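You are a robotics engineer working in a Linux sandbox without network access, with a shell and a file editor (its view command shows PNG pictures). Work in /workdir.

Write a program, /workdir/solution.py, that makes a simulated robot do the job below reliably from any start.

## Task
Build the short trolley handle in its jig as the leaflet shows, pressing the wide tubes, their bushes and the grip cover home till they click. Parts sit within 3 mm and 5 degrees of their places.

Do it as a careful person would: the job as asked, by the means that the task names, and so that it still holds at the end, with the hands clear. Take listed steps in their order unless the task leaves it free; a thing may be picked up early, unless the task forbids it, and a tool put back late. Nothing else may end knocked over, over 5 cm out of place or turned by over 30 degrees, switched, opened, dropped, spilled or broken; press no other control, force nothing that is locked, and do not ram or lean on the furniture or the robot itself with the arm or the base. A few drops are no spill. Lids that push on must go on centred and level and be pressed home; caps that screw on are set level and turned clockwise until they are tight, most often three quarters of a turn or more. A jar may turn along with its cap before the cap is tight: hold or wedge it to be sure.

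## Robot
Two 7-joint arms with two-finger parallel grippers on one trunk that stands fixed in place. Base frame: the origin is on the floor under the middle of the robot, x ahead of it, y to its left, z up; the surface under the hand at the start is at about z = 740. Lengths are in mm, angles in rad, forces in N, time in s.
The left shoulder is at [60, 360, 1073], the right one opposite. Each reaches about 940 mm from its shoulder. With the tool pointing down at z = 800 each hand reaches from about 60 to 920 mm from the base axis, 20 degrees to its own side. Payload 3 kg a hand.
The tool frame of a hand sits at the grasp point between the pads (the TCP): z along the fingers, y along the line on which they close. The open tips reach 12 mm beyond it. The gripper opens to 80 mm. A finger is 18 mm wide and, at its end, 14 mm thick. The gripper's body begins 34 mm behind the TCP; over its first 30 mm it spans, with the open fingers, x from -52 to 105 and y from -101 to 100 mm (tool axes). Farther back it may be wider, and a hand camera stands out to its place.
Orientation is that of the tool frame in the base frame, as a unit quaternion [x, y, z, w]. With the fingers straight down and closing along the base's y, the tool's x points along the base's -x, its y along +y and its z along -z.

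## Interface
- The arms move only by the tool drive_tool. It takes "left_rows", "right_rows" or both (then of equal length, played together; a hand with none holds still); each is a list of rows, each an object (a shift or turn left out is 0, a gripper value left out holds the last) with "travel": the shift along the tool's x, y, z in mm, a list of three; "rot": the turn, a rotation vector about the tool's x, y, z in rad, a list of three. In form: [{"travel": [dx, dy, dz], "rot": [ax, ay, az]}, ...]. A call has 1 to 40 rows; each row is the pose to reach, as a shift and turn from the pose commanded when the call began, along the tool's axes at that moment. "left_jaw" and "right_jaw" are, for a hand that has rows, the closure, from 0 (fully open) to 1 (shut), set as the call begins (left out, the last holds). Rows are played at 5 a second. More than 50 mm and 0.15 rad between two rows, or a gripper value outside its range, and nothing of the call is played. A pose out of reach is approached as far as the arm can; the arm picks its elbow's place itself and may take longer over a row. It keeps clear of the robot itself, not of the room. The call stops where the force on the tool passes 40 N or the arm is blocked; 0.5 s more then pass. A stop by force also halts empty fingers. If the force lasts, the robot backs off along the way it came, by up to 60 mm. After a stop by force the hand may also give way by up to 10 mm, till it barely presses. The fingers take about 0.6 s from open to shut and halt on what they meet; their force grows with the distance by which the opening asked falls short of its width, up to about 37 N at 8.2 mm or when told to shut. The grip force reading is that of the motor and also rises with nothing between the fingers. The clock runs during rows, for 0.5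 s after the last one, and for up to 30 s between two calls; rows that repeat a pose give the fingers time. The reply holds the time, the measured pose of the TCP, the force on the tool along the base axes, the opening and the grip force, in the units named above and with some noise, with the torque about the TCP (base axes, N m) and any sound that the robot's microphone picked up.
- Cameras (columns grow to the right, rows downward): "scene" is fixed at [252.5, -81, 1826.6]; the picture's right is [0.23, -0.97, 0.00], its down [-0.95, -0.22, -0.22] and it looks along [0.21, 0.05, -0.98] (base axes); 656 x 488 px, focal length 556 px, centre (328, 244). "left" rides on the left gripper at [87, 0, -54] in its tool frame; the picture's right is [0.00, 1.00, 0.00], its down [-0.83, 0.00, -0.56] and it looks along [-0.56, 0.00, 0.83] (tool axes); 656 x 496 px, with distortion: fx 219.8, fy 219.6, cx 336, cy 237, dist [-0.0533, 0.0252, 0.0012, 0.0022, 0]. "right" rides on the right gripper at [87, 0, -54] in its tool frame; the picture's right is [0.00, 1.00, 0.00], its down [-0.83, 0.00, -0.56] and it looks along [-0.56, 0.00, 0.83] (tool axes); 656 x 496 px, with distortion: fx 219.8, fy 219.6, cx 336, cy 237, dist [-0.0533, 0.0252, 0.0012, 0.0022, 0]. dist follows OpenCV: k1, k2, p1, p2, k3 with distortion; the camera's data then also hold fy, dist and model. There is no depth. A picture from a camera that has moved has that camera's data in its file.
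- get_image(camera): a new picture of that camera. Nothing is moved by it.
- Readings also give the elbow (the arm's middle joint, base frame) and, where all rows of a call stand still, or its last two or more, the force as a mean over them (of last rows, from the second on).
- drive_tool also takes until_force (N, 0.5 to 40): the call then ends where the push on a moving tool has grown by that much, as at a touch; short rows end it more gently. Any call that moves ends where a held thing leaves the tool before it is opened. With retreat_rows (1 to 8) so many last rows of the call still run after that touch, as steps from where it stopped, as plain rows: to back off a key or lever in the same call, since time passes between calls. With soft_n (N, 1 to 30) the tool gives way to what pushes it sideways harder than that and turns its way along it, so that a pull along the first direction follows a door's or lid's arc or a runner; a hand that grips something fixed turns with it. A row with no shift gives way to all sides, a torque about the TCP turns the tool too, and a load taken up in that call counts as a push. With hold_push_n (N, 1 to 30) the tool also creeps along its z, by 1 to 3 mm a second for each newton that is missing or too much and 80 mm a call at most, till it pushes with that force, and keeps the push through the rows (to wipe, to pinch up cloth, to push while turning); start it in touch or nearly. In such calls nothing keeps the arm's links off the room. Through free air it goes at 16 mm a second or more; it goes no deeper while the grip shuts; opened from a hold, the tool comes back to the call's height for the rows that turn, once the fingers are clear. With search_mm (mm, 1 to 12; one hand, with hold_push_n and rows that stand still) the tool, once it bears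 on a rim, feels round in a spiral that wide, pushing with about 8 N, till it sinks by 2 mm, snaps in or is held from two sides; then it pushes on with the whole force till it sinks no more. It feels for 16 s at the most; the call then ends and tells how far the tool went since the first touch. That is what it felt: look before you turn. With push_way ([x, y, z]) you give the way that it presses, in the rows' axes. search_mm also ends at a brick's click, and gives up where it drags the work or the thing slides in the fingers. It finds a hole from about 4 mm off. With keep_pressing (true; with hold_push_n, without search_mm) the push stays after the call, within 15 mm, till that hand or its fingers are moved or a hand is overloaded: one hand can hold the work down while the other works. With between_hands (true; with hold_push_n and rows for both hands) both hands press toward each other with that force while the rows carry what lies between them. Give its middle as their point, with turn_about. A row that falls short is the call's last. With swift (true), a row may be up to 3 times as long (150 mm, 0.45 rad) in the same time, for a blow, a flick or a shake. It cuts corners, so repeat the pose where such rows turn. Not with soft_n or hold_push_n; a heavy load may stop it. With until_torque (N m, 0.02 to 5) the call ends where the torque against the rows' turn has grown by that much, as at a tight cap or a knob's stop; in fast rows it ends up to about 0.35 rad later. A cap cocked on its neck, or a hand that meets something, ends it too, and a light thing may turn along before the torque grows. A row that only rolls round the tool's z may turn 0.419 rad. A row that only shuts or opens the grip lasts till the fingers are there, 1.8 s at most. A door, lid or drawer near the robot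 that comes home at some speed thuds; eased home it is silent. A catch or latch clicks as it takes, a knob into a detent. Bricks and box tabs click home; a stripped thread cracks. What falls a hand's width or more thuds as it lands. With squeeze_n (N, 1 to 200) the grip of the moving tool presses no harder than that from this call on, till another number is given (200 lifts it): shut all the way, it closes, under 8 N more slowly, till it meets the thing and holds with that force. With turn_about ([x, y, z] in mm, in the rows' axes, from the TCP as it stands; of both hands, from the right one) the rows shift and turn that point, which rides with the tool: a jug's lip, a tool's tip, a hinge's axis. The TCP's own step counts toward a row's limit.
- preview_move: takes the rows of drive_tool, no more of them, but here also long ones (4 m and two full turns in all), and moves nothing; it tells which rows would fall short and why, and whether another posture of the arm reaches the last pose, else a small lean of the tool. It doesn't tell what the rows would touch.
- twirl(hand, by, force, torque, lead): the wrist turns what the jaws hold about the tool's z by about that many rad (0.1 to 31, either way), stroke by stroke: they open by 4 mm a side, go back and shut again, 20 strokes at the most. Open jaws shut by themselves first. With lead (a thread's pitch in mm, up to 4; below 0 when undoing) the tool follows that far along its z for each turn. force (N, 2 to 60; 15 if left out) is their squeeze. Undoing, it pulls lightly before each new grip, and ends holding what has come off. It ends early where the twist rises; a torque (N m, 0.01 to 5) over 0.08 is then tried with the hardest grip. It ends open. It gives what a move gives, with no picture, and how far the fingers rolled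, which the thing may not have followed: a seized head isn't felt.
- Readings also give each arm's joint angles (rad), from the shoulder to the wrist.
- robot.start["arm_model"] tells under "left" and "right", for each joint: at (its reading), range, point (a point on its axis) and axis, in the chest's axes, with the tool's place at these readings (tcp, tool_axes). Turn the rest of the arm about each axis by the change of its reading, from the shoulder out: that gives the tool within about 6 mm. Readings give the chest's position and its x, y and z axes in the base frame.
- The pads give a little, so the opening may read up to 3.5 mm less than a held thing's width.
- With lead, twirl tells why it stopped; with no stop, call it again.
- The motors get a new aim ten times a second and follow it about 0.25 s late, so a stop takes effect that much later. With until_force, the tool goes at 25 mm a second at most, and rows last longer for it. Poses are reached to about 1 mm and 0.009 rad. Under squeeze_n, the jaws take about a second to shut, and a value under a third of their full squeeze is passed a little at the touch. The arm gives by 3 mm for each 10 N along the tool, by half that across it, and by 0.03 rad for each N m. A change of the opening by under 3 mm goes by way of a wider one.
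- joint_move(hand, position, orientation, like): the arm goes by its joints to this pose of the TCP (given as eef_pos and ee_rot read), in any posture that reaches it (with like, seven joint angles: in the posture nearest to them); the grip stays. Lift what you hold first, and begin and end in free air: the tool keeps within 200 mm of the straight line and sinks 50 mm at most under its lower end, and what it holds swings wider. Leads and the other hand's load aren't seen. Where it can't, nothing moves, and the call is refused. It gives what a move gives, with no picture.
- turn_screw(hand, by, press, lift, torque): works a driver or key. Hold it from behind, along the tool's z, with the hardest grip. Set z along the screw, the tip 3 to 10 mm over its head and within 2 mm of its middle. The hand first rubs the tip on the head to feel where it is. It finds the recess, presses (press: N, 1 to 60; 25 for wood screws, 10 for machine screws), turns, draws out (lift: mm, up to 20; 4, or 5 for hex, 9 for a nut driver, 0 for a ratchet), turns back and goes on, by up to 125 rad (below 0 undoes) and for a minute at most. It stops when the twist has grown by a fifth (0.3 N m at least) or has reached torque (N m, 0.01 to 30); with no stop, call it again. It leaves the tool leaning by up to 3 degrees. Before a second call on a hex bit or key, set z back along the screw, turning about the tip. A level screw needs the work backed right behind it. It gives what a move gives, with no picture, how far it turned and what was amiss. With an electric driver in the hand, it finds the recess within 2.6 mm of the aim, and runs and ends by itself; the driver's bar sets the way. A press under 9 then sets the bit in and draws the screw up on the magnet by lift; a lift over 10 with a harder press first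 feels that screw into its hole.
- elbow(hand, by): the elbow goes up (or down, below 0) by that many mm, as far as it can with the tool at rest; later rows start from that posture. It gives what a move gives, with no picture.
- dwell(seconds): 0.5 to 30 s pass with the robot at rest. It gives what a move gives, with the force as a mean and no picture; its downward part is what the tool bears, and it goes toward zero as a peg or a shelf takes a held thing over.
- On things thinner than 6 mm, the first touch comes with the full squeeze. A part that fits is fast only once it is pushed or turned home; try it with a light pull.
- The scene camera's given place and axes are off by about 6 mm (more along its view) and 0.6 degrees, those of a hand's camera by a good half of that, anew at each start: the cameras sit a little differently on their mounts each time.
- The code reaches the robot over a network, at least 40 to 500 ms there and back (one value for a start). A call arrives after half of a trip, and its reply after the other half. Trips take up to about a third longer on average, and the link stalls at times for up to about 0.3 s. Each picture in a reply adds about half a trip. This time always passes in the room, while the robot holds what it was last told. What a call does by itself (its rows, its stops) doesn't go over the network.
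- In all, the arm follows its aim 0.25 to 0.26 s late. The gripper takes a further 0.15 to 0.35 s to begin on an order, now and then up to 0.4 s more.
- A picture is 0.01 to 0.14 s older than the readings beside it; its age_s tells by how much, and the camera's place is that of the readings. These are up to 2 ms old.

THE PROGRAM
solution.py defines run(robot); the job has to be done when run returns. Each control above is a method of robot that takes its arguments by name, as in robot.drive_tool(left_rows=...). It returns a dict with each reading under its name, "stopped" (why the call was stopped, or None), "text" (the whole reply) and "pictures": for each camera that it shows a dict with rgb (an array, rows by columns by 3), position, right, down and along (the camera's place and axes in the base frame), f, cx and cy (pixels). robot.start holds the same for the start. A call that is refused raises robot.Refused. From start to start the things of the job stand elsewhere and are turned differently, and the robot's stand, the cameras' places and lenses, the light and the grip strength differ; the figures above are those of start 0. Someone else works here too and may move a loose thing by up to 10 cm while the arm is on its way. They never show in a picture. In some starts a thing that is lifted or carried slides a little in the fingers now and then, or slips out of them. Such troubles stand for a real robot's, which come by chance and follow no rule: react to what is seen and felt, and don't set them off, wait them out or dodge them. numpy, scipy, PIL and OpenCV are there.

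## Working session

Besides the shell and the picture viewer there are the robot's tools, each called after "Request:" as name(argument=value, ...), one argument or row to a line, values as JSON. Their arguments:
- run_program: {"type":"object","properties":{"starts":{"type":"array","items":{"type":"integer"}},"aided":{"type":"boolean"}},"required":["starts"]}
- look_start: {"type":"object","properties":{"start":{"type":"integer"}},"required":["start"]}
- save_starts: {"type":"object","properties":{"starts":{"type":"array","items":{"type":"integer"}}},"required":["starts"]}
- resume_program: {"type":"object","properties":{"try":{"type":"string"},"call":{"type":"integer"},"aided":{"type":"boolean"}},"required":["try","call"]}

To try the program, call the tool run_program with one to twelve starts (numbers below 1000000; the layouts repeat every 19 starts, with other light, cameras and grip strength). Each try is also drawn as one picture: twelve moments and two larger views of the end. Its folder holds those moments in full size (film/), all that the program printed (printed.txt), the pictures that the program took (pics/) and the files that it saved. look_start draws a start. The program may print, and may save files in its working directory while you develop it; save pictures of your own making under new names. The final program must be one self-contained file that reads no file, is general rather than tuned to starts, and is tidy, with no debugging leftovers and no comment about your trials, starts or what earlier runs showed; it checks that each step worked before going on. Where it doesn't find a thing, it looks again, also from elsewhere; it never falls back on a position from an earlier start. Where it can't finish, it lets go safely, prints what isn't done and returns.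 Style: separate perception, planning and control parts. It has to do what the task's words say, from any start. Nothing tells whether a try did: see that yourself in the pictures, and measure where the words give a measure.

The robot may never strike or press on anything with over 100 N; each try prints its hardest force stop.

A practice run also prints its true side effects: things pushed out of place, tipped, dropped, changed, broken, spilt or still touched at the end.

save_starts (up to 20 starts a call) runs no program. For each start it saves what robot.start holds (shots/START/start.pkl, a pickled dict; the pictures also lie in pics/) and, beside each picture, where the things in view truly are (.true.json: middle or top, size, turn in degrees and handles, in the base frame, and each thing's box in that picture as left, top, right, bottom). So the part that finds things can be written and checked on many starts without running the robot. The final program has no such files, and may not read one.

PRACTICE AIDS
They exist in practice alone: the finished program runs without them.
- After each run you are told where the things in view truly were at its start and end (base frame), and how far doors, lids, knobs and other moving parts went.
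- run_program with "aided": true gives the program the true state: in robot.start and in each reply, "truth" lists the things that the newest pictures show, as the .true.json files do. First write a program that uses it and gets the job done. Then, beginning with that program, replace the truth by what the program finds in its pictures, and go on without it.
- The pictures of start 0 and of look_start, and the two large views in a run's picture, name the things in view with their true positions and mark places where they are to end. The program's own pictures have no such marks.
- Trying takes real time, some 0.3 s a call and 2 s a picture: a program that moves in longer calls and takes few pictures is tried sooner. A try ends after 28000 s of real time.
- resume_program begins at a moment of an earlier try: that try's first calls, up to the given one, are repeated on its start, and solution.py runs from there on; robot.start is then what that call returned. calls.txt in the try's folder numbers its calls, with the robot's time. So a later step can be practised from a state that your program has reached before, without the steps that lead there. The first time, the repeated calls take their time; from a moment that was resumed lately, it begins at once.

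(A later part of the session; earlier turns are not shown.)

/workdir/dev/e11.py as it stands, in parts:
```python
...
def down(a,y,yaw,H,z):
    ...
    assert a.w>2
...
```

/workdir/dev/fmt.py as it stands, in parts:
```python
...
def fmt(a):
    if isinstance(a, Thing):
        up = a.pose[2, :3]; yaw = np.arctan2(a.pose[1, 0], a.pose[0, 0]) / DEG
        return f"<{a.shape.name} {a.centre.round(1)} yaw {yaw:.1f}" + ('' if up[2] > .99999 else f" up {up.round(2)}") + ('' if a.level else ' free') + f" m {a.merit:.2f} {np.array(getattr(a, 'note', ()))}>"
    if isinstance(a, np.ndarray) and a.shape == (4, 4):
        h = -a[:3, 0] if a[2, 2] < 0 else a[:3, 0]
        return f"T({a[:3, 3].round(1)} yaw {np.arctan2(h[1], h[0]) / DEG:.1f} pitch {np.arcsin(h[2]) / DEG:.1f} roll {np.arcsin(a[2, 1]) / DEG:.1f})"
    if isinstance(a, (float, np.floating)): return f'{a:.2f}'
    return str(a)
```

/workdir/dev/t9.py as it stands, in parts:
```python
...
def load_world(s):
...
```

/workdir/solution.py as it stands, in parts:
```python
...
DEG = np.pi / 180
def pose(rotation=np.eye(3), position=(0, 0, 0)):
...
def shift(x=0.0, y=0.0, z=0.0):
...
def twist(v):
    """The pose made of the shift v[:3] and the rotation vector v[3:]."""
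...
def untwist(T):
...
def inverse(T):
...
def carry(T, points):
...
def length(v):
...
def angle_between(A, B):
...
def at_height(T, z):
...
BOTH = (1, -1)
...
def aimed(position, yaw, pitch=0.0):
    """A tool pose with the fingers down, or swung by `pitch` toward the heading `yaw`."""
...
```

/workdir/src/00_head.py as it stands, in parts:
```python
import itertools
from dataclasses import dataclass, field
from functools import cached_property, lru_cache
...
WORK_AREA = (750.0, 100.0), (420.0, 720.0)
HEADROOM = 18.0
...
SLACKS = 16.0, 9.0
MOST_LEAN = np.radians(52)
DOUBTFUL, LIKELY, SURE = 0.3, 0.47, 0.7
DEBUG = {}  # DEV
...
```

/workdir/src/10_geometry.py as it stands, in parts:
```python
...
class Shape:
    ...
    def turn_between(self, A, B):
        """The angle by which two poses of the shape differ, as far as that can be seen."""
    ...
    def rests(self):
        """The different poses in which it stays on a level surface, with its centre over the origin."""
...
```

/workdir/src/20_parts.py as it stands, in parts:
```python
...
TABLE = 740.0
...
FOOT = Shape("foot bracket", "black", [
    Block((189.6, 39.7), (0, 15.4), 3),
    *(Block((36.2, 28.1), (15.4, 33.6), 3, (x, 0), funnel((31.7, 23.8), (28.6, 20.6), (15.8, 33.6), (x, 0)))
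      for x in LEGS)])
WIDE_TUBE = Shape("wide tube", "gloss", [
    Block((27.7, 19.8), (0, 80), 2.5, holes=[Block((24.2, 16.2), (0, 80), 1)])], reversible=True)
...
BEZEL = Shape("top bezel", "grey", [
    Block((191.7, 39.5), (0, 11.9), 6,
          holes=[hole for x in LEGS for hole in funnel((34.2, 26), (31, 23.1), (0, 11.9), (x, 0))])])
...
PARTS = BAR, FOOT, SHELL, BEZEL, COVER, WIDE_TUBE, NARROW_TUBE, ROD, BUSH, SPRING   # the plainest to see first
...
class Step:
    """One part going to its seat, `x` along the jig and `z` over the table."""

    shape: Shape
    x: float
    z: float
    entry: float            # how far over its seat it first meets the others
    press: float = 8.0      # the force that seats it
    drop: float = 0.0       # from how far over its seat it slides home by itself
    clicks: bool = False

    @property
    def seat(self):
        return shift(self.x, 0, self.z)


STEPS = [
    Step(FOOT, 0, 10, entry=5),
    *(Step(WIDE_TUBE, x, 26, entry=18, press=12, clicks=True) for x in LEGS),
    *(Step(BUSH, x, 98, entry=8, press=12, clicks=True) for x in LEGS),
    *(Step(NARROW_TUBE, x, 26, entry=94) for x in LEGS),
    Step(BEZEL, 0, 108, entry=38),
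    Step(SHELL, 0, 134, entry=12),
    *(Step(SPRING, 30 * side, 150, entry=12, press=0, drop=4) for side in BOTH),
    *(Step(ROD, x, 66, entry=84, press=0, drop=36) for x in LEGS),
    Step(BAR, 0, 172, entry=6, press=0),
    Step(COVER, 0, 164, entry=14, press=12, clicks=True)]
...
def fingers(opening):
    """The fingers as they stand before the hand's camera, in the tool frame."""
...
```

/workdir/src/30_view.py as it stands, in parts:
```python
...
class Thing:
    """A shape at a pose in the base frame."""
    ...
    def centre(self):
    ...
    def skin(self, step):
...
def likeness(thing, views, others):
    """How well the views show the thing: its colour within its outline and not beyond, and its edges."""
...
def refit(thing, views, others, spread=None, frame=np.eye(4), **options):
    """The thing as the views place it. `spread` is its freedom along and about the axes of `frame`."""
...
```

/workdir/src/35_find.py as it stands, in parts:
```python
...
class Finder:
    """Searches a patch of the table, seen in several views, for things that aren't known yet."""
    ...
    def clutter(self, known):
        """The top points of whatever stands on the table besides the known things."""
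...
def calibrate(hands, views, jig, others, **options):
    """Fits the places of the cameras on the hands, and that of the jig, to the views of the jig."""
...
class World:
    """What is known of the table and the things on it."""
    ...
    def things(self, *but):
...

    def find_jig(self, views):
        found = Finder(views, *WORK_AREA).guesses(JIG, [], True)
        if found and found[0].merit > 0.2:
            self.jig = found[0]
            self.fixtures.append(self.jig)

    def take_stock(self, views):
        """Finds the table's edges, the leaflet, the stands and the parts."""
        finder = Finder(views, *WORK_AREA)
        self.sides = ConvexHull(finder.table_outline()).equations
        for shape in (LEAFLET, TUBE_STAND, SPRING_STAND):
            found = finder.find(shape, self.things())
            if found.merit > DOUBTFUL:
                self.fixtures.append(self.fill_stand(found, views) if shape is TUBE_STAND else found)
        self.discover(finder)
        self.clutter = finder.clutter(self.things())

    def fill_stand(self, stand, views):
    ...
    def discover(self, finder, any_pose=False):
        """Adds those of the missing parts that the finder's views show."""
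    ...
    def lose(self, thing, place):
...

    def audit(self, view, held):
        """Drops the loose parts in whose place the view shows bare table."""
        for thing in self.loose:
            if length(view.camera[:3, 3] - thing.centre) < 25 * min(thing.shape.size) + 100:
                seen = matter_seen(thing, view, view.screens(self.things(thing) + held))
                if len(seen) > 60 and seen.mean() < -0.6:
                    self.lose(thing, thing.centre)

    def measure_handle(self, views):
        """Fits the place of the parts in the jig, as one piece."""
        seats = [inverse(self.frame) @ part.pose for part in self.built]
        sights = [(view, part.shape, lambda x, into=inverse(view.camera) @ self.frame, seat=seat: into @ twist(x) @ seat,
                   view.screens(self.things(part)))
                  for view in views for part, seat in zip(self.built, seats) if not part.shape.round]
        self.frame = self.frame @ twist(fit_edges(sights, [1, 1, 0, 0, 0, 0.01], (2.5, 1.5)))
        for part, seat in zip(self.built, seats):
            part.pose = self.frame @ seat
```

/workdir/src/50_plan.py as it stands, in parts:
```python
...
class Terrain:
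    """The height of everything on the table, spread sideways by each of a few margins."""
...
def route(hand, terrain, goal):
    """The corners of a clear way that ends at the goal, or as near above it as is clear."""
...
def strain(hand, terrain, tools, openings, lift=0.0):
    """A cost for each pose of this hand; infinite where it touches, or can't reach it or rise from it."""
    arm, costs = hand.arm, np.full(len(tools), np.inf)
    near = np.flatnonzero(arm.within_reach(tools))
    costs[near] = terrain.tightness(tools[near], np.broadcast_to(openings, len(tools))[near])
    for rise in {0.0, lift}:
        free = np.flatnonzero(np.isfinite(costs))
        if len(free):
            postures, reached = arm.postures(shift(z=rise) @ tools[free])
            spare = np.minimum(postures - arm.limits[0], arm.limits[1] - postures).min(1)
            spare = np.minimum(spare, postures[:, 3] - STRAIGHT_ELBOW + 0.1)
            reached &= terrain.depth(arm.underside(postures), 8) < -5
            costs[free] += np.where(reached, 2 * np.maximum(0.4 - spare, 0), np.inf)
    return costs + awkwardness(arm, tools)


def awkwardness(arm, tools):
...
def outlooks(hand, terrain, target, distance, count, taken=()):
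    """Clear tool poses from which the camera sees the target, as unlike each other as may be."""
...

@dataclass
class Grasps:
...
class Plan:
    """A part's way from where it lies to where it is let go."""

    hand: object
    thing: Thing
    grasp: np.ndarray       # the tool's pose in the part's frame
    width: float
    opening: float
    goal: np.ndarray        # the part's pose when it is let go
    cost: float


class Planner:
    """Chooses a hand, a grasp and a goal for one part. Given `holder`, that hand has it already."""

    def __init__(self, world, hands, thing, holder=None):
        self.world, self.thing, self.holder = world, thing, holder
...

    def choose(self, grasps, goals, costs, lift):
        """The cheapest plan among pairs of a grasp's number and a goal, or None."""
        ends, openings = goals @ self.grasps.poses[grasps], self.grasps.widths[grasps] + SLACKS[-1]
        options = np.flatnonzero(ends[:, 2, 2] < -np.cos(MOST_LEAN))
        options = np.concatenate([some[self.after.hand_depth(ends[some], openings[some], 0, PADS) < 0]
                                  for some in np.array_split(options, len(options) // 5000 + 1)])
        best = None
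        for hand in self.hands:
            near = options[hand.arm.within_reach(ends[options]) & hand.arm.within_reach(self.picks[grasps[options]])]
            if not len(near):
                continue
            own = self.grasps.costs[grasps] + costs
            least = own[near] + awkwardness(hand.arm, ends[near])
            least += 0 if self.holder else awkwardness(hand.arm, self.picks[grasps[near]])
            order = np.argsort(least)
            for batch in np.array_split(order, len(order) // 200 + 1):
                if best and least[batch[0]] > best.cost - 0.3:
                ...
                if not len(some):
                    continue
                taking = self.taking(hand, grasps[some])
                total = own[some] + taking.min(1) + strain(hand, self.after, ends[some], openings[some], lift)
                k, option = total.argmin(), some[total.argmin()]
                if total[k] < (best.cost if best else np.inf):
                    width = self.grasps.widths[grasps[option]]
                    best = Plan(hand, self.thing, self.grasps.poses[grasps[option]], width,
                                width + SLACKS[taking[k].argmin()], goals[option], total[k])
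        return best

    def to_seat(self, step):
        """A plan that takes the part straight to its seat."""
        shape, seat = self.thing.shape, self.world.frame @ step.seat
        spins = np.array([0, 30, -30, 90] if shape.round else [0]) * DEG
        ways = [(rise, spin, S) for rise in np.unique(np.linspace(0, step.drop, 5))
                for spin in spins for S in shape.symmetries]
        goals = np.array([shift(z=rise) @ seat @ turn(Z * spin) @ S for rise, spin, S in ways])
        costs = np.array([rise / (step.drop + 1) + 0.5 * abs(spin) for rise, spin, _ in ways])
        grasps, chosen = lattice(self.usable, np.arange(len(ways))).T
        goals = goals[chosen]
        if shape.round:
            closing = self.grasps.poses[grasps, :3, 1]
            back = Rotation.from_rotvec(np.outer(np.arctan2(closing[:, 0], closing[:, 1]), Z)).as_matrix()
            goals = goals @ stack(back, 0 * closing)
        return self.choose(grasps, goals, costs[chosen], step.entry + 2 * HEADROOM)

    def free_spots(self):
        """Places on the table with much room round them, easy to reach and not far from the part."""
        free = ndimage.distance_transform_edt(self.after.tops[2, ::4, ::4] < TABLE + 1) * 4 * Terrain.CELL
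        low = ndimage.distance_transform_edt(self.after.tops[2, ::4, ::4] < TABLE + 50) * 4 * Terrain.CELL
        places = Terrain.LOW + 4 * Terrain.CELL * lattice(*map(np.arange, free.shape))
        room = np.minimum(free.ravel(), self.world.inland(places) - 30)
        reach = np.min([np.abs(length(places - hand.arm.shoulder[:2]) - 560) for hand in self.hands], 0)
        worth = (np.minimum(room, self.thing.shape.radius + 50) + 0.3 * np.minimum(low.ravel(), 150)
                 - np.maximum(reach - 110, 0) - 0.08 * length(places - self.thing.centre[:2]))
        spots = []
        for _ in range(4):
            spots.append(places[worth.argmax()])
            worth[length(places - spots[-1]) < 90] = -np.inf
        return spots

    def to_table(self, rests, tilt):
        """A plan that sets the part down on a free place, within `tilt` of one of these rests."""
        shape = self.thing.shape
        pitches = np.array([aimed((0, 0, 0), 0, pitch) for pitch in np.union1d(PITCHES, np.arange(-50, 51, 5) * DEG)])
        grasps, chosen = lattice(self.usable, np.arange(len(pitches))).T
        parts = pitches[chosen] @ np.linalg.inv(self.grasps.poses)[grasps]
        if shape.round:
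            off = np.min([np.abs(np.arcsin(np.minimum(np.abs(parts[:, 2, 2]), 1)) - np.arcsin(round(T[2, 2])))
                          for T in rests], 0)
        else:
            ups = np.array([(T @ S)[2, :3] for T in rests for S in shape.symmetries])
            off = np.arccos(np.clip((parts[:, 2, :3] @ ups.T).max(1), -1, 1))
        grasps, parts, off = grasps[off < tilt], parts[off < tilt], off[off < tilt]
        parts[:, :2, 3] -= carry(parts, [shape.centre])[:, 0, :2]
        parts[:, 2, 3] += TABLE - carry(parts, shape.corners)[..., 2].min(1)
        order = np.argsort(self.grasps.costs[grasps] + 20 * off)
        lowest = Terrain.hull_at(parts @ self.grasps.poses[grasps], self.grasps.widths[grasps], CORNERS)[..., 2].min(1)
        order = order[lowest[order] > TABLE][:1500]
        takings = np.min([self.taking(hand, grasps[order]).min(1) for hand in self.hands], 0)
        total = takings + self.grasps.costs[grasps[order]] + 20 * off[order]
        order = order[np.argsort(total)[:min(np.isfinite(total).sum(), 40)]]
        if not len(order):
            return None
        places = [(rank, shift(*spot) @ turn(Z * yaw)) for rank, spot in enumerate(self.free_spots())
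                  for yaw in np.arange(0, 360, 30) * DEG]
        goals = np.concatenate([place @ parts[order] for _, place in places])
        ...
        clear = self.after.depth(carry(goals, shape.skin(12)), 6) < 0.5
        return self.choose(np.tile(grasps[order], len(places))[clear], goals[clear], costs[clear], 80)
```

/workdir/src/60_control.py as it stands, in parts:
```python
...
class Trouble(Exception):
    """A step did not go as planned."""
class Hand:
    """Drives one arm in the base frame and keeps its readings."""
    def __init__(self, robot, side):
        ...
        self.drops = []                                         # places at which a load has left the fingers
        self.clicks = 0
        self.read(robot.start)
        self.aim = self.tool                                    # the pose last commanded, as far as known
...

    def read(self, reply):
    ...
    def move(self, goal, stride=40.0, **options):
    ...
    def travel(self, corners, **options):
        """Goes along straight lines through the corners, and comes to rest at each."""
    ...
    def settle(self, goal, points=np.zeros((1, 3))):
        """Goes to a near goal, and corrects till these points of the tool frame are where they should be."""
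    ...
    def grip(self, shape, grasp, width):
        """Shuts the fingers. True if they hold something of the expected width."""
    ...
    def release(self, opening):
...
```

```bash
cd /workdir; python - <<'E'
s=open('src/00_head.py').read()
s=s.replace("import itertools\n","import copy\nimport itertools\n").replace("dataclass, field","dataclass")
s=s.replace("DOUBTFUL, LIKELY","AWKWARD = 4.0\nATTEMPTS = 16\nDOUBTFUL, LIKELY")
s+="def trace(*a): pass  # DEV\n"
open('src/00_head.py','w').write(s)

s=open('src/20_parts.py').read()
s=s.replace("Step(BEZEL, 0, 108, entry=38)","Step(BEZEL, 0, 108, entry=12)")
open('src/20_parts.py','w').write(s)

s=open('src/35_find.py').read()
s=s.replace('''    def find_jig(self, views):''','''    @property
    def floor(self):
        """The height up to which there may be things that aren't known."""
        return TABLE + (260 if self.frame is None else 100 if any(map(self.missing, PARTS)) else 0)

    def seated(self, step):
        return Thing(step.shape, self.frame @ step.seat, False)

    def supposing(self, done, loose):
        """The world as it would be with so many steps done and these loose parts."""
        other = copy.copy(self)
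        other.built, other.loose = [*map(self.seated, STEPS[:done])], loose
        return other

    def find_jig(self, views):''')
s=s.replace('''        self.clutter = finder.clutter(self.things())
''','''        self.clutter, self.frame = finder.clutter(self.things()), self.jig.pose
''')
s=s.replace('''    def audit(self, view, held):''','''    def update(self, part, views):
        """Fits a loose part to new views. False if the last of them doesn't show it near its place."""
        others = self.things(part)
        fits = [refit(part, views, others)]
        if part.level and fits[0].merit < SURE:
            fits.append(refit(Thing(part.shape, part.pose, False), views, others))
        best = max(fits, key=lambda fit: fit.merit + 0.08 * fit.level)
        last = likeness(best, views[-1:], others)
        log('update', *fits, 'moved', best.centre - part.centre, 'last', last, DEBUG['like'])  # DEV
        part.pose, part.level, part.merit = best.pose, best.level, best.merit
        if min(last, best.merit) < DOUBTFUL and part in self.loose:
            self.lose(part, part.centre)
        return part in self.loose

    def audit(self, view, held):''')
s=s.replace('''        for part, seat in zip(self.built, seats):
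            part.pose = self.frame @ seat''','''        for part, seat in zip(self.built, seats):
            part.pose = self.frame @ seat
        log('frame', self.frame)  # DEV


def measure_grasp(hand, view):
    """The tool's pose in the frame of the held part, which may have slid between the pads."""
    held = Thing(hand.load, view.tool @ inverse(hand.grasp), False)
    kept = refit(held, [view], [], [0.8, 0, 0, 0, 0.01, 0], view.tool, reaches=(3, 2, 1.5))
    slid = refit(held, [view], [], [6, 0, 6, 0, 0.2, 0], view.tool, reaches=(20, 12, 8, 5, 2.5, 1.5))
    best = slid if slid.merit > kept.merit + 0.05 else kept
    log('grasp', *[x for f in (kept, slid) for x in ((lambda d: np.r_[d[[0, 2]], d[4] / DEG])(untwist(inverse(view.tool) @ f.pose @ hand.grasp)), f.merit, np.array(f.note))], 'SLID' * (best is slid))  # DEV
    return inverse(best.pose) @ view.tool''')
open('src/35_find.py','w').write(s)

s=open('src/50_plan.py').read()
s=s.replace('''    goal: np.ndarray        # the part's pose when it is let go
    cost: float
''','''    goal: np.ndarray        # the part's pose when it is let go
    cost: float
    step: Step = None       # the step that it completes, if the goal is the part's seat


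def cost_of(plan):
    return plan.cost if plan else 30.0
''')
s=s.replace("def choose(self, grasps, goals, costs, lift):","def choose(self, grasps, goals, costs, step=None):")
s=s.replace('''        best = None
        for hand in self.hands:
            near''','''        best, lift = None, step.entry + 2 * HEADROOM if step else 80
        for hand in self.hands:
            near''')
s=s.replace("goals[option], total[k])","goals[option], total[k], step)").replace("costs[chosen], step.entry + 2 * HEADROOM)","costs[chosen], step)").replace("costs[clear], 80)","costs[clear])")
s=s.replace('''    return costs + awkwardness(arm, tools)
''','''    for failed in hand.failures:
        costs += 3 * np.exp(-np.sum(((tools - failed) / [0.25, 0.25, 0.25, 20]) ** 2, (1, 2)))
    return costs + awkwardness(arm, tools)
''')
s=s.replace('''        low = ndimage.distance_transform_edt(self.after.tops[2, ::4, ::4] < TABLE + 50) * 4 * Terrain.CELL
''','''        final = Terrain(self.world.supposing(len(STEPS), self.world.loose), self.thing)
        low = ndimage.distance_transform_edt(final.tops[2, ::4, ::4] < TABLE + 50) * 4 * Terrain.CELL
''').replace("0.3 * np.minimum(low.ravel(), 150)","0.6 * np.minimum(low.ravel(), 140)")
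s=s.replace('''    def to_table(self, rests, tilt):
        """A plan that sets the part down on a free place, within `tilt` of one of these rests."""
        shape = self.thing.shape
''','''    def to_table(self, rest):
        """A plan that sets the part down on a free place, so that it comes to lie in this rest."""
        shape, size = self.thing.shape, np.abs(rest[:3, :3]) @ self.thing.shape.size
        tilt = 0.45 * np.arctan2(size[:2].min(), size[2])
''')
s=s.replace('''            off = np.min([np.abs(np.arcsin(np.minimum(np.abs(parts[:, 2, 2]), 1)) - np.arcsin(round(T[2, 2])))
                          for T in rests], 0)
        else:
            ups = np.array([(T @ S)[2, :3] for T in rests for S in shape.symmetries])''','''            off = np.abs(np.arcsin(np.minimum(np.abs(parts[:, 2, 2]), 1)) - np.arcsin(round(rest[2, 2])))
        else:
            ups = np.array([(rest @ S)[2, :3] for S in shape.symmetries])''')
s+='''

def plan_part(world, hands, part, holder=None):
    """The next move for the part whose turn it is: to its seat, or first to where it is better to take."""
    done, planner = len(world.built), Planner(world, hands, part, holder)
    plans = [planner.to_seat(STEPS[done])]
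    if cost_of(plans[0]) > AWKWARD:
        for detour in filter(None, map(planner.to_table, part.shape.rests)):
            moved = Thing(part.shape, detour.goal)
            then = world.supposing(done, [moved, *(other for other in world.loose if other is not part)])
            detour.cost += 1 + cost_of(Planner(then, hands, moved).to_seat(STEPS[done]))
            plans.append(detour)
    log('options', *[p and round(p.cost, 1) for p in plans])  # DEV
    return min(filter(None, plans), key=cost_of, default=None)


def plan_rescue(world, hands, part):
    """A move away from the jig for a part that the handle would wall in before its turn, or None."""
    turns = {step.shape: k for k, step in enumerate(STEPS)}
    x, y, _ = np.abs(carry(inverse(world.frame), part.centre))
    if np.hypot(max(x - 95, 0), y) > 150 or turns[part.shape] == len(world.built):
        return None
    then = world.supposing(turns[part.shape], [other for other in world.loose
                                               if other is part or turns[other.shape] > turns[part.shape]])
    later = cost_of(Planner(then, hands, part).to_seat(STEPS[turns[part.shape]]))
    if later < AWKWARD:
        return None
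    rest = max(part.shape.rests, key=lambda T: max((T @ S)[2, :3] @ part.pose[2, :3] for S in part.shape.symmetries))
    plan = Planner(world, hands, part).to_table(rest)
    log('rescue', part, later, cost_of(plan))  # DEV
    return plan if cost_of(plan) + 3 < later else None
'''
open('src/50_plan.py','w').write(s)
s=open('src/60_control.py').read()
s=s.replace('''        self.clicks = 0
''','''        self.failures = []                                      # tool poses that led to trouble
        self.clicks = 0
''')
open('src/60_control.py','w').write(s)
E
cat > src/70_task.py <<'E'


# ======================================================================
# Control: the job
# ======================================================================

PROBES = 1.6 * np.array([(0, 0), (1, 0), (-1, 0), (0, 1), (0, -1), (2, 0), (-2, 0), (1, 1), (-1, -1), (1, -1), (-1, 1)])


class Builder:
    """Builds the handle, one checked move after the other."""

    def __init__(self, robot):
        self.world = World()
        self.hands = left, right = [Hand(robot, side) for side in ("left", "right")]
        left.other, right.other = right, left

    # ---- moving about and looking ----

    def terrain(self):
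        return Terrain(self.world, floor=self.world.floor)

    def park(self, hand):
        if length(hand.tool[:3, 3] - hand.home[:3, 3]) > 60:
            hand.travel(route(hand, self.terrain(), hand.home))

    def go(self, hand, goal):
        """Takes the hand to the goal, or as near above it as is clear."""
        self.park(hand.other)
        hand.travel(route(hand, self.terrain(), goal))

    def look(self, hand):
        view = hand.look()
        self.world.audit(view, hand.held() + hand.other.held())
        return view

    def look_round(self, hand, target, distance, count, taken=()):
        views = []
        for tool in outlooks(hand, self.terrain(), target, distance, count, taken):
            self.go(hand, tool)
            views.append(self.look(hand))
        return views

    def scan(self, hand, shift_by=(0, 0, 0)):
        """Views of this hand's side of the table."""
        middle = self.world.jig.centre + shift_by
        return [view for ahead, aside, count in ((0, 0, 4), (200, 80, 2), (70, 330, 3))
                for view in self.look_round(hand, middle + [ahead, aside * hand.arm.outward, 0], 350, count)]

    def survey(self):
        """Finds the jig, calibrates the cameras on it, and takes stock of the table."""
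        world, views = self.world, []
        for aside, hand in itertools.product((100, 350), self.hands):
            if not world.jig:
                self.go(hand, aimed((600, aside * hand.arm.outward, 1030), -20 * DEG * hand.arm.outward, -10 * DEG))
                views.append(hand.look())
                world.find_jig(views)
        if not world.jig:
            raise Trouble("the jig is not to be seen")
        log('jig', world.jig)  # DEV
        views += [view for hand in self.hands for view in self.scan(hand)]
        calibrate(self.hands, views, world.jig, [], reaches=(12, 9, 5, 2.5, 1.5))
        log('cal', world.jig, *[untwist(inverse(h.given_mount) @ h.mount) * [1, 1, 1, 57.3, 57.3, 57.3] for h in self.hands])  # DEV
        world.take_stock(views)
        views += [view for hand in self.hands[::-1] for view in self.look_round(hand, world.jig.centre, 160, 4)]
        calibrate(self.hands, views, world.jig, world.things(world.jig), reaches=(4, 2.5, 1.5, 1.5))
        log('cal', world.jig, *[untwist(inverse(h.given_mount) @ h.mount) * [1, 1, 1, 57.3, 57.3, 57.3] for h in self.hands])  # DEV
        world.frame = world.jig.pose

    def search(self, needed):
        """Looks for the missing parts: round the places from which they went, and for a needed one everywhere."""
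        world = self.world
        for hand in self.hands:
            world.clues, hand.drops = world.clues + hand.drops, []
        while world.clues:
            place = np.array([*world.clues.pop()[:2], TABLE])
            if any(map(world.missing, PARTS)):
                hand = min(self.hands, key=lambda hand: length(hand.arm.shoulder - place))
                world.discover(Finder(self.look_round(hand, place, 260, 4), place, (200, 200)), any_pose=True)
        if not any(part.shape is needed for part in world.loose):
            views = [view for hand in self.hands for view in self.scan(hand)]
            world.discover(Finder(views, *WORK_AREA), any_pose=True)

    # ---- handling parts ----

    def pick(self, plan):
        hand, part, expected = plan.hand, plan.thing, plan.thing.pose
        views = self.look_round(hand, part.centre, 190, 1, [shift(z=40) @ part.pose @ plan.grasp])
        if views and not self.world.update(part, views):
            raise Trouble("the part is not where it was")
        hand.release(plan.opening)
        self.go(hand, part.pose @ plan.grasp)
        near = at_height(part.pose @ plan.grasp, part.skin(20)[:, 2].max() + 24)
        if hand.move(near, 10, until_force=6):
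            raise Trouble("the hand met something on its way down")
        hand.settle(near)
        if not self.world.update(part, [*views, self.look(hand)]):
            raise Trouble("the part is not where it was")
        goal = part.pose @ plan.grasp
        if length((goal - expected @ plan.grasp)[:3, 3]) > 4 or angle_between(part.pose, expected) > 6 * DEG:
            raise Trouble("the part lies otherwise than it seemed")
        hand.failures.append(goal)
        hand.settle(at_height(goal, near[2, 3] - 6))
        if hand.move(goal, 5, until_force=5):
            raise Trouble("the fingers met something")
        hand.settle(goal)
        miss = untwist(inverse(goal) @ hand.tool) * [1, 0, 1, 0, 1, 0]
        self.world.loose.remove(part)
        if not hand.grip(part.shape, plan.grasp @ twist(miss), plan.width):
            self.let_go(hand, plan.opening, part.centre)
            raise Trouble("the fingers did not get the part")
        if hand.move(shift(z=24) @ hand.aim, 6, until_force=15):
            self.let_go(hand, plan.opening, part.centre)
            raise Trouble("the part is caught")
        hand.failures.pop()

    def let_go(self, hand, opening, place):
        hand.release(opening)
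        self.world.clues.append(place)

    def bring(self, plan):
        """Carries the part to above its goal and looks how it sits in the fingers."""
        hand = plan.hand
        self.go(hand, plan.goal @ hand.grasp)
        hand.grasp = measure_grasp(hand, self.look(hand))
        if length((hand.grasp - plan.grasp)[:3, 3]) > 3 or angle_between(hand.grasp, plan.grasp) > 4 * DEG:
            raise Trouble("the part has slid in the fingers")

    def set_down(self, plan):
        hand = plan.hand
        goal = plan.goal @ hand.grasp
        hand.move(shift(z=-3) @ goal, 5, until_force=3)
        if hand.tool[2, 3] > goal[2, 3] + 5:
            hand.failures.append(goal)
            raise Trouble("the place on the table is not free")
        self.let_go(hand, hand.width + SLACKS[-1], hand.held()[0].centre)

    def insert(self, plan):
        """Feels the part into its seat, presses it home and lets go."""
        hand, step, seated = plan.hand, plan.step, self.world.seated(plan.step)

        def height():
            return hand.held()[0].centre[2] - seated.centre[2]

        def lower(to, force):
            hand.move(shift(z=to - height()) @ hand.aim, 3, until_force=force, soft_n=2)

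        end, clicks = carry(plan.goal, step.shape.centre)[2] - seated.centre[2], hand.clicks
        home = shift(z=-end) @ plan.goal @ hand.grasp
        ends = carry(inverse(home) @ seated.pose, np.outer(BOTH, X) * step.shape.high[0] * 0.8)
        sideways = np.array([np.cross(Z, home[:3, 1]), home[:3, 1]])
        if hand.move(shift(z=step.entry + 6) @ home, 6, until_force=4):
            raise Trouble("the part met something above its seat")
        for offset in PROBES @ sideways:
            hand.settle(shift(*offset[:2], step.entry + 3) @ home, ends)
            lower(end - 1, 3)
            for force in (6, 10):
                if end + 2 < height() < step.entry - 4:
                    lower(end - 1, force)
            log('probe', offset[:2], 'height', height() - end, 'at', carry(hand.tool, ends).mean(0) - seated.pose[:3, 3], 'clicks', hand.clicks - clicks)  # DEV
            if height() < end + 2 or hand.clicks > clicks:
                break
            hand.move(shift(z=step.entry + 3 - height()) @ hand.aim, 6)
        else:
            raise Trouble("the part does not go in")
        for force in (step.press, 2 * step.press) if step.press else ():
            hand.move(shift(z=-0.7 * force) @ hand.aim, 1.5, until_force=force)
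            if hand.clicks > clicks:
                break
        log('pressed', height() - end, 'clicks', hand.clicks - clicks)  # DEV
        if step.clicks and hand.clicks == clicks:
            raise Trouble("the part does not click")
        hand.release(hand.width + SLACKS[-1])

    def confirm(self, plan):
        """Looks whether the part sits in its place, and how the handle now stands."""
        hand, world, part = plan.hand, self.world, self.world.seated(plan.step)
        world.built.append(part)
        self.go(hand, shift(z=40) @ hand.aim)
        views = [self.look(hand), *self.look_round(hand, part.centre, 170, 1, [hand.tool])]
        world.measure_handle(views)
        seen = refit(part, views, world.things(part), reaches=(4, 2.5, 1.5))
        log('confirm', seen, seen.centre - part.centre, part.shape.turn_between(seen.pose, part.pose) / DEG, likeness(part, views, world.things(part)))  # DEV
        if seen.merit < 0.15 or length(seen.centre - part.centre) > 4:
            world.built.pop()
            world.clues.append(part.centre)
            raise Trouble("the part does not sit in its place")

    # ---- the steps ----

    def next_plan(self, step):
        world, hands = self.world, self.hands
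        for hand in hands:
            for part in hand.held():
                if part.shape is step.shape:
                    return plan_part(world, hands, part, hand)
                return min(map(Planner(world, hands, part, hand).to_table, part.shape.rests), key=cost_of)
        self.search(step.shape)
        rescues = (plan_rescue(world, hands, part) for part in world.loose)
        return next(filter(None, rescues), None) or min(
            (plan_part(world, hands, part) for part in world.loose if part.shape is step.shape),
            key=cost_of, default=None)

    def advance(self, step):
        """Makes one move toward the end of the step."""
        plan = self.next_plan(step)
        if not plan:
            raise Trouble("the part is not to be found, or not to be got at")
        log('PLAN', plan.hand.side, plan.thing, 'cost', plan.cost, 'w', plan.width, plan.opening, plan.thing.pose @ plan.grasp, '->', 'seat' if plan.step else 'aside', plan.goal @ plan.grasp)  # DEV
        if not plan.hand.load:
            self.pick(plan)
        self.bring(plan)
        if plan.step:
            self.insert(plan)
            self.confirm(plan)
        else:
            self.set_down(plan)

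    def build(self):
        self.survey()
        for done, step in enumerate(STEPS):
            for _ in range(ATTEMPTS):
                try:
                    self.advance(step)
                except Trouble as trouble:
                    print(f"{step.shape.name}: {trouble}")
                if len(self.world.built) > done:
                    break
            else:
                raise Trouble(f"the {step.shape.name} could not be fitted")

    def withdraw(self):
        """Puts down what is still held, and takes the hands away."""
        for hand in self.hands:
            self.park(hand)


def run(robot):
    builder = Builder(robot)
    try:
        builder.build()
    except (Trouble, robot.Refused) as trouble:
        print(f"Giving up: {trouble}")
    builder.withdraw()
    left = [step.shape.name for step in STEPS[len(builder.world.built):]]
    print("Not fitted: " + ", ".join(left) if left else "The handle is built.")
E
cat > dev/rec.py <<'E'


# ---- development recorder ----
import pickle as _pickle, time as _time, traceback as _tb, builtins as _bi
_LOG = []; REC = None
def log(*a): _LOG.append(f"{len(REC.log) - 1 if REC else 0:4d} " + ' '.join(map(fmt, a)))
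def print(*a):
    log('PRINT', *a)
    if sum('PRINT' in l for l in _LOG) < 7 or str(a[0]).startswith(('Giving', 'The handle')): _bi.print(len(REC.log) - 1, str(a[0])[:70])
def trace(hand, poses, options, reply):
    o = {k: (round(v, 2) if isinstance(v, float) else v) for k, v in options.items() if 'rows' not in k}
    ex = {k[:24]: v for k, v in reply.items() if 'reach' in k or k == 'heard'}
    log('   .', f"{reply['clock']:.0f}s", hand.side[0], len(poses), hand.tool, 'e', (hand.tool - poses[-1])[:3, 3].round(1), 'F', hand.force.round(1), 'w', hand.opening, o or '', (reply['stopped'] or '')[:70].replace('the force on the tool changed by as mu', 'TOUCH'), ex or '')
class _Rec:
    def __init__(s, robot):
        s.r = robot; s.start = robot.start; s.Refused = robot.Refused; s.log = []; s.t = 0
        s.log.append(('start', {}, s.strip(robot.start)))
    def strip(s, r):
        r = dict(r)
        for c, p in (r.get('pictures') or {}).items(): cv2.imwrite(f'v_{len(s.log):04d}_{c}.png', np.asarray(p['rgb'], np.uint8)[..., ::-1])
        if r.get('pictures'): r['pictures'] = {c: {k: v for k, v in p.items() if k != 'rgb'} for c, p in r['pictures'].items()}
        return r
    def __getattr__(s, name):
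        def call(**kw):
            t = _time.time()
            if len(s.log) > CALL_LIMIT: raise RuntimeError('too many calls')
            try: r = getattr(s.r, name)(**kw)
            except s.Refused as e:
                s.log.append((name, kw, str(e))); raise
            s.t += _time.time() - t; s.log.append((name, kw, s.strip(r)))
            if name == 'get_image': log('   . look', kw['camera'])
            return r
        return call
CALL_LIMIT = 1100
_run = run
def run(robot):
    global REC
    REC = r = _Rec(robot); t = _time.time()
    try: _run(r)
    except Exception: log(_tb.format_exc()); _bi.print(_tb.format_exc()[-700:])
    finally:
        open('log.txt', 'w').write('\n'.join(_LOG) + '\n')
        _pickle.dump(r.log, open('rec.pkl', 'wb')); _bi.print(f'{len(r.log)} calls, real {_time.time()-t:.0f} s, robot {r.t:.0f} s, cpu {_time.process_time():.0f} s')
E
cat > dev/build.sh <<'E'
#!/bin/bash
cd /workdir
if [ "$1" = final ]; then cat src/*.py | grep -v '# DEV$' > solution.py
else cat src/*.py dev/fmt.py dev/rec.py $@ > solution.py; fi
python -m py_compile solution.py && wc -l solution.py
E
chmod +x dev/build.sh
cat > /tmp/q.py <<'E'
__name__='x'
exec(open('/workdir/dev/t9.py').read())
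for s in (1,4,11):
    W,hands=load_world(s)
    for p in W.loose:
        t0=time.time(); r=plan_rescue(W,hands,p)
        if r: print(s,fmt(p),fmt(r.goal),fmt(r.goal@r.grasp),r.hand.side,time.time()-t0)
    W.built=[W.seated(q) for q in STEPS[:2]]; W.loose=[p for p in W.loose if p.shape is not FOOT]
    for p in W.loose:
        if p.shape is WIDE_TUBE:
            t0=time.time(); r=plan_part(W,hands,p); print(s,fmt(p),r and (fmt(p.pose@r.grasp),fmt(r.goal@r.grasp),r.hand.side,bool(r.step)),time.time()-t0)
W,hands=load_world(0)
for h in hands:
    for fl,tg,d,n in((1000,(0,0),350,4),(1000,(200,80),350,2),(1000,(70,330),350,3),(740,(0,0),160,4)):
        t0=time.time(); o=outlooks(h,Terrain(W,floor=fl),W.jig.centre+[tg[0],tg[1]*h.arm.outward,0],d,n); print(h.side,tg,'%.1f'%(time.time()-t0),*map(fmt,o))
E
V=1 python /tmp/q.py
```

```text
rescue <wide tube [598.9  22.8 749.9] yaw -81.4 up [ 0. -1.  0.] m 0.00 []> 4.08 0.56
1 <wide tube [598.9  22.8 749.9] yaw -81.4 up [ 0. -1.  0.] m 0.00 []> T([ 626.  -314.6  749.9] yaw -30.0 pitch 0.0 roll nan) T([ 646. -280.  754.] yaw 60.0 pitch 0.0 roll 0.0) right 2.1162314414978027
options 4.10 5.50 31.60
1 <wide tube [598.9  22.8 749.9] yaw -81.4 up [ 0. -1.  0.] m 0.00 []> ('T([569.   18.3 756.8] yaw -171.4 pitch -45.0 roll -0.0)', 'T([641.6 269.8 836.3] yaw 180.0 pitch 45.0 roll 0.0)', 'left', True) 2.832663059234619
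options 0.40
1 <wide tube [529.6 240.9 780. ] yaw -149.2 m 0.00 []> ('T([529.6 240.9 791.2] yaw -59.2 pitch -0.0 roll 0.0)', 'T([634.6 269.8 817.2] yaw -0.0 pitch -0.0 roll 0.0)', 'left', True) 0.6658754348754883
rescue <button bar [475.2 129.5 749.5] yaw 100.3 m 0.00 []> 30.00 0.28
4 <button bar [475.2 129.5 749.5] yaw 100.3 m 0.00 []> T([606. 664. 740.] yaw 150.0 pitch 0.0 roll 0.0) T([606. 664. 754.] yaw -30.0 pitch -0.0 roll 0.0) left 1.4114630222320557
options 4.80 6.50 6.50
4 <wide tube [ 697.9 -253.9  749.9] yaw 18.7 up [ 0. -1.  0.] m 0.00 []> ('T([ 698.7 -256.1  756.8] yaw -71.3 pitch -45.0 roll 0.0)', 'T([577.5 269.9 808.3] yaw 0.0 pitch 45.0 roll -0.0)', 'right', True) 2.6853928565979004
options 0.10
4 <wide tube [743. 306. 780.] yaw 130.2 m 0.00 []> ('T([743.  306.  791.2] yaw -49.8 pitch -0.0 roll 0.0)', 'T([584.5 269.9 817.2] yaw -90.0 pitch -0.0 roll 0.0)', 'left', True) 0.6592957973480225
rescue <return spring [702.5 115.8 751. ] yaw -34.7 m 0.00 []> 4.43 0.40
11 <return spring [702.5 115.8 751. ] yaw -34.7 m 0.00 []> T([558. -24. 740.] yaw -112.5 pitch 0.0 roll 0.0) T([558. -24. 754.] yaw -90.0 pitch -0.0 roll 0.0) left 1.595383644104004
options 3.30
11 <wide tube [886.6 -42.9 780. ] yaw 90.2 m 0.00 []> ('T([884.7 -42.9 810.7] yaw -179.8 pitch -35.0 roll 0.0)', 'T([632.5 270.3 836.7] yaw -179.9 pitch -35.0 roll 0.0)', 'right', True) 0.7844846248626709
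options None
11 <wide tube [ 837.8 -107.3  780. ] yaw -170.6 m 0.00 []> None 1.3966212272644043
left (0, 0) 0.2 T([ 590.3  173.3 1033.9] yaw -0.0 pitch -15.0 roll 0.0) T([ 375.7  -68.3 1038.6] yaw -60.0 pitch -0.0 roll 0.0) T([ 708.6   20.3 1038.5] yaw -90.0 pitch -0.0 roll 0.0) T([ 401.   120.8 1034.1] yaw -150.0 pitch -15.0 roll 0.0)
left (200, 80) 0.1 T([ 602.4   80.5 1049.9] yaw -0.0 pitch 18.0 roll 0.0) T([ 735.8  112.1 1076. ] yaw -90.0 pitch -0.0 roll 0.0)
left (70, 330) 0.2 T([ 584.2  157.7 1038.6] yaw -0.0 pitch -0.0 roll 0.0) T([ 673.8  490.4 1038.5] yaw -30.0 pitch -0.0 roll 0.0) T([ 765.6  260.8 1038.5] yaw -120.0 pitch -0.0 roll 0.0)
left (0, 0) 0.2 T([599.5  69.5 817.7] yaw -0.0 pitch -15.0 roll 0.0) T([497.8 -72.7 832.1] yaw -60.0 pitch -0.0 roll 0.0) T([604.8 -44.5 832. ] yaw -90.0 pitch -0.0 roll 0.0) T([490.8 -70.2 832. ] yaw 180.0 pitch -0.0 roll 0.0)
right (0, 0) 0.2 T([ 512.7 -172.1 1038.2] yaw -0.0 pitch -0.0 roll 0.0) T([ 706.7  -22.6 1038.2] yaw 90.0 pitch -0.0 roll 0.0) T([ 401.4 -124.  1033.9] yaw 150.0 pitch -15.0 roll 0.0) T([ 564.9   15.7 1075.5] yaw -150.0 pitch -0.0 roll 0.0)
right (200, 80) 0.1 T([ 618.5 -146.3 1049. ] yaw 30.0 pitch 18.0 roll 0.0) T([ 751.  -110.3 1075.5] yaw 120.0 pitch -0.0 roll 0.0)
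right (70, 330) 0.2 T([ 471.1 -329.3 1049. ] yaw -0.0 pitch 18.0 roll 0.0) T([ 671.5 -490.2 1038.2] yaw 30.0 pitch -0.0 roll 0.0) T([ 764.8 -263.8 1038.2] yaw 120.0 pitch -0.0 roll 0.0)
right (0, 0) 0.2 T([536.8  81.6 831.6] yaw 30.0 pitch -0.0 roll 0.0) T([581.5 -52.2 840.6] yaw 30.0 pitch 18.0 roll 0.0) T([603.1  42.2 831.6] yaw 90.0 pitch -0.0 roll 0.0) T([492.3  67.8 831.6] yaw 180.0 pitch -0.0 roll 0.0)<string>:11: RuntimeWarning: invalid value encountered in arcsin
```

```bash
cd /workdir; python - <<'E'
s=open('src/50_plan.py').read()
s=s[:s.index("def plan_part")]+'''def onward_cost(world, hands, plan, done):
    """What it would cost to take the part to its seat from where the plan sets it down."""
    moved = Thing(plan.thing.shape, plan.goal)
    then = world.supposing(done, [moved, *(other for other in world.loose if other is not plan.thing)])
    return 1 + cost_of(Planner(then, hands, moved).to_seat(STEPS[done]))


def plan_part(world, hands, part, holder=None):
    """The next move for the part whose turn it is: to its seat, or first to where it is better to take."""
    done, planner = len(world.built), Planner(world, hands, part, holder)
    plans = [planner.to_seat(STEPS[done])]
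    if cost_of(plans[0]) > AWKWARD:
        for detour in filter(None, map(planner.to_table, part.shape.rests)):
            detour.cost += onward_cost(world, hands, detour, done)
            plans.append(detour)
    log('options', *[p and round(p.cost, 1) for p in plans])  # DEV
    return min(filter(None, plans), key=cost_of, default=None)


def plan_rescue(world, hands, part):
    """A move away from the jig for a part that the handle would wall in before its turn, or None."""
    turns = {step.shape: k for k, step in enumerate(STEPS)}
    done, (x, y, _) = turns[part.shape], np.abs(carry(inverse(world.frame), part.centre))
    if np.hypot(max(x - 95, 0), y) > 150 or done == len(world.built):
        return None
    then = world.supposing(done, [other for other in world.loose if other is part or turns[other.shape] > done])
    later = cost_of(Planner(then, hands, part).to_seat(STEPS[done]))
    if later < AWKWARD:
        return None
    rest = max(part.shape.rests, key=lambda T: max((T @ S)[2, :3] @ part.pose[2, :3] for S in part.shape.symmetries))
    plan = Planner(world, hands, part).to_table(rest)
    log('rescue', part, later, cost_of(plan))  # DEV
    return plan if plan and plan.cost + onward_cost(then, hands, plan, done) < later else None
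'''
open('src/50_plan.py','w').write(s)
s=open('dev/fmt.py').read()
s=s.replace("np.arcsin(h[2])","np.arcsin(np.clip(h[2], -1, 1))").replace("np.arcsin(a[2, 1])","np.arcsin(np.clip(a[2, 1], -1, 1))")
open('dev/fmt.py','w').write(s)
E
V=1 python dev/t9.py 11 | head -3; dev/build.sh
```

```text
foot bracket left 1.8 39.7 55.7 T([494.2 426.3 758.4] yaw -90.7 pitch -0.0 roll 0.0) T([634.5 200.3 768.4] yaw -89.9 pitch -0.0 roll 0.0) [ 0.    0.   18.37] 0.8s
wide tube right 2.7 27.7 43.7 T([884.7 -42.9 810.7] yaw -179.8 pitch -35.0 roll 0.0) T([632.7 130.3 836.7] yaw -179.9 pitch -35.0 roll 0.0) [ 0.    1.86 70.66] 2.1s
guide bush left 0.2 21.9 37.9 T([753.8 155.7 763.2] yaw -53.8 pitch -0.0 roll 0.0) T([634.6 128.5 861.2] yaw -89.9 pitch -0.0 roll 0.0) [ 1.8   0.   23.15] 1.7s
1868 solution.py
```

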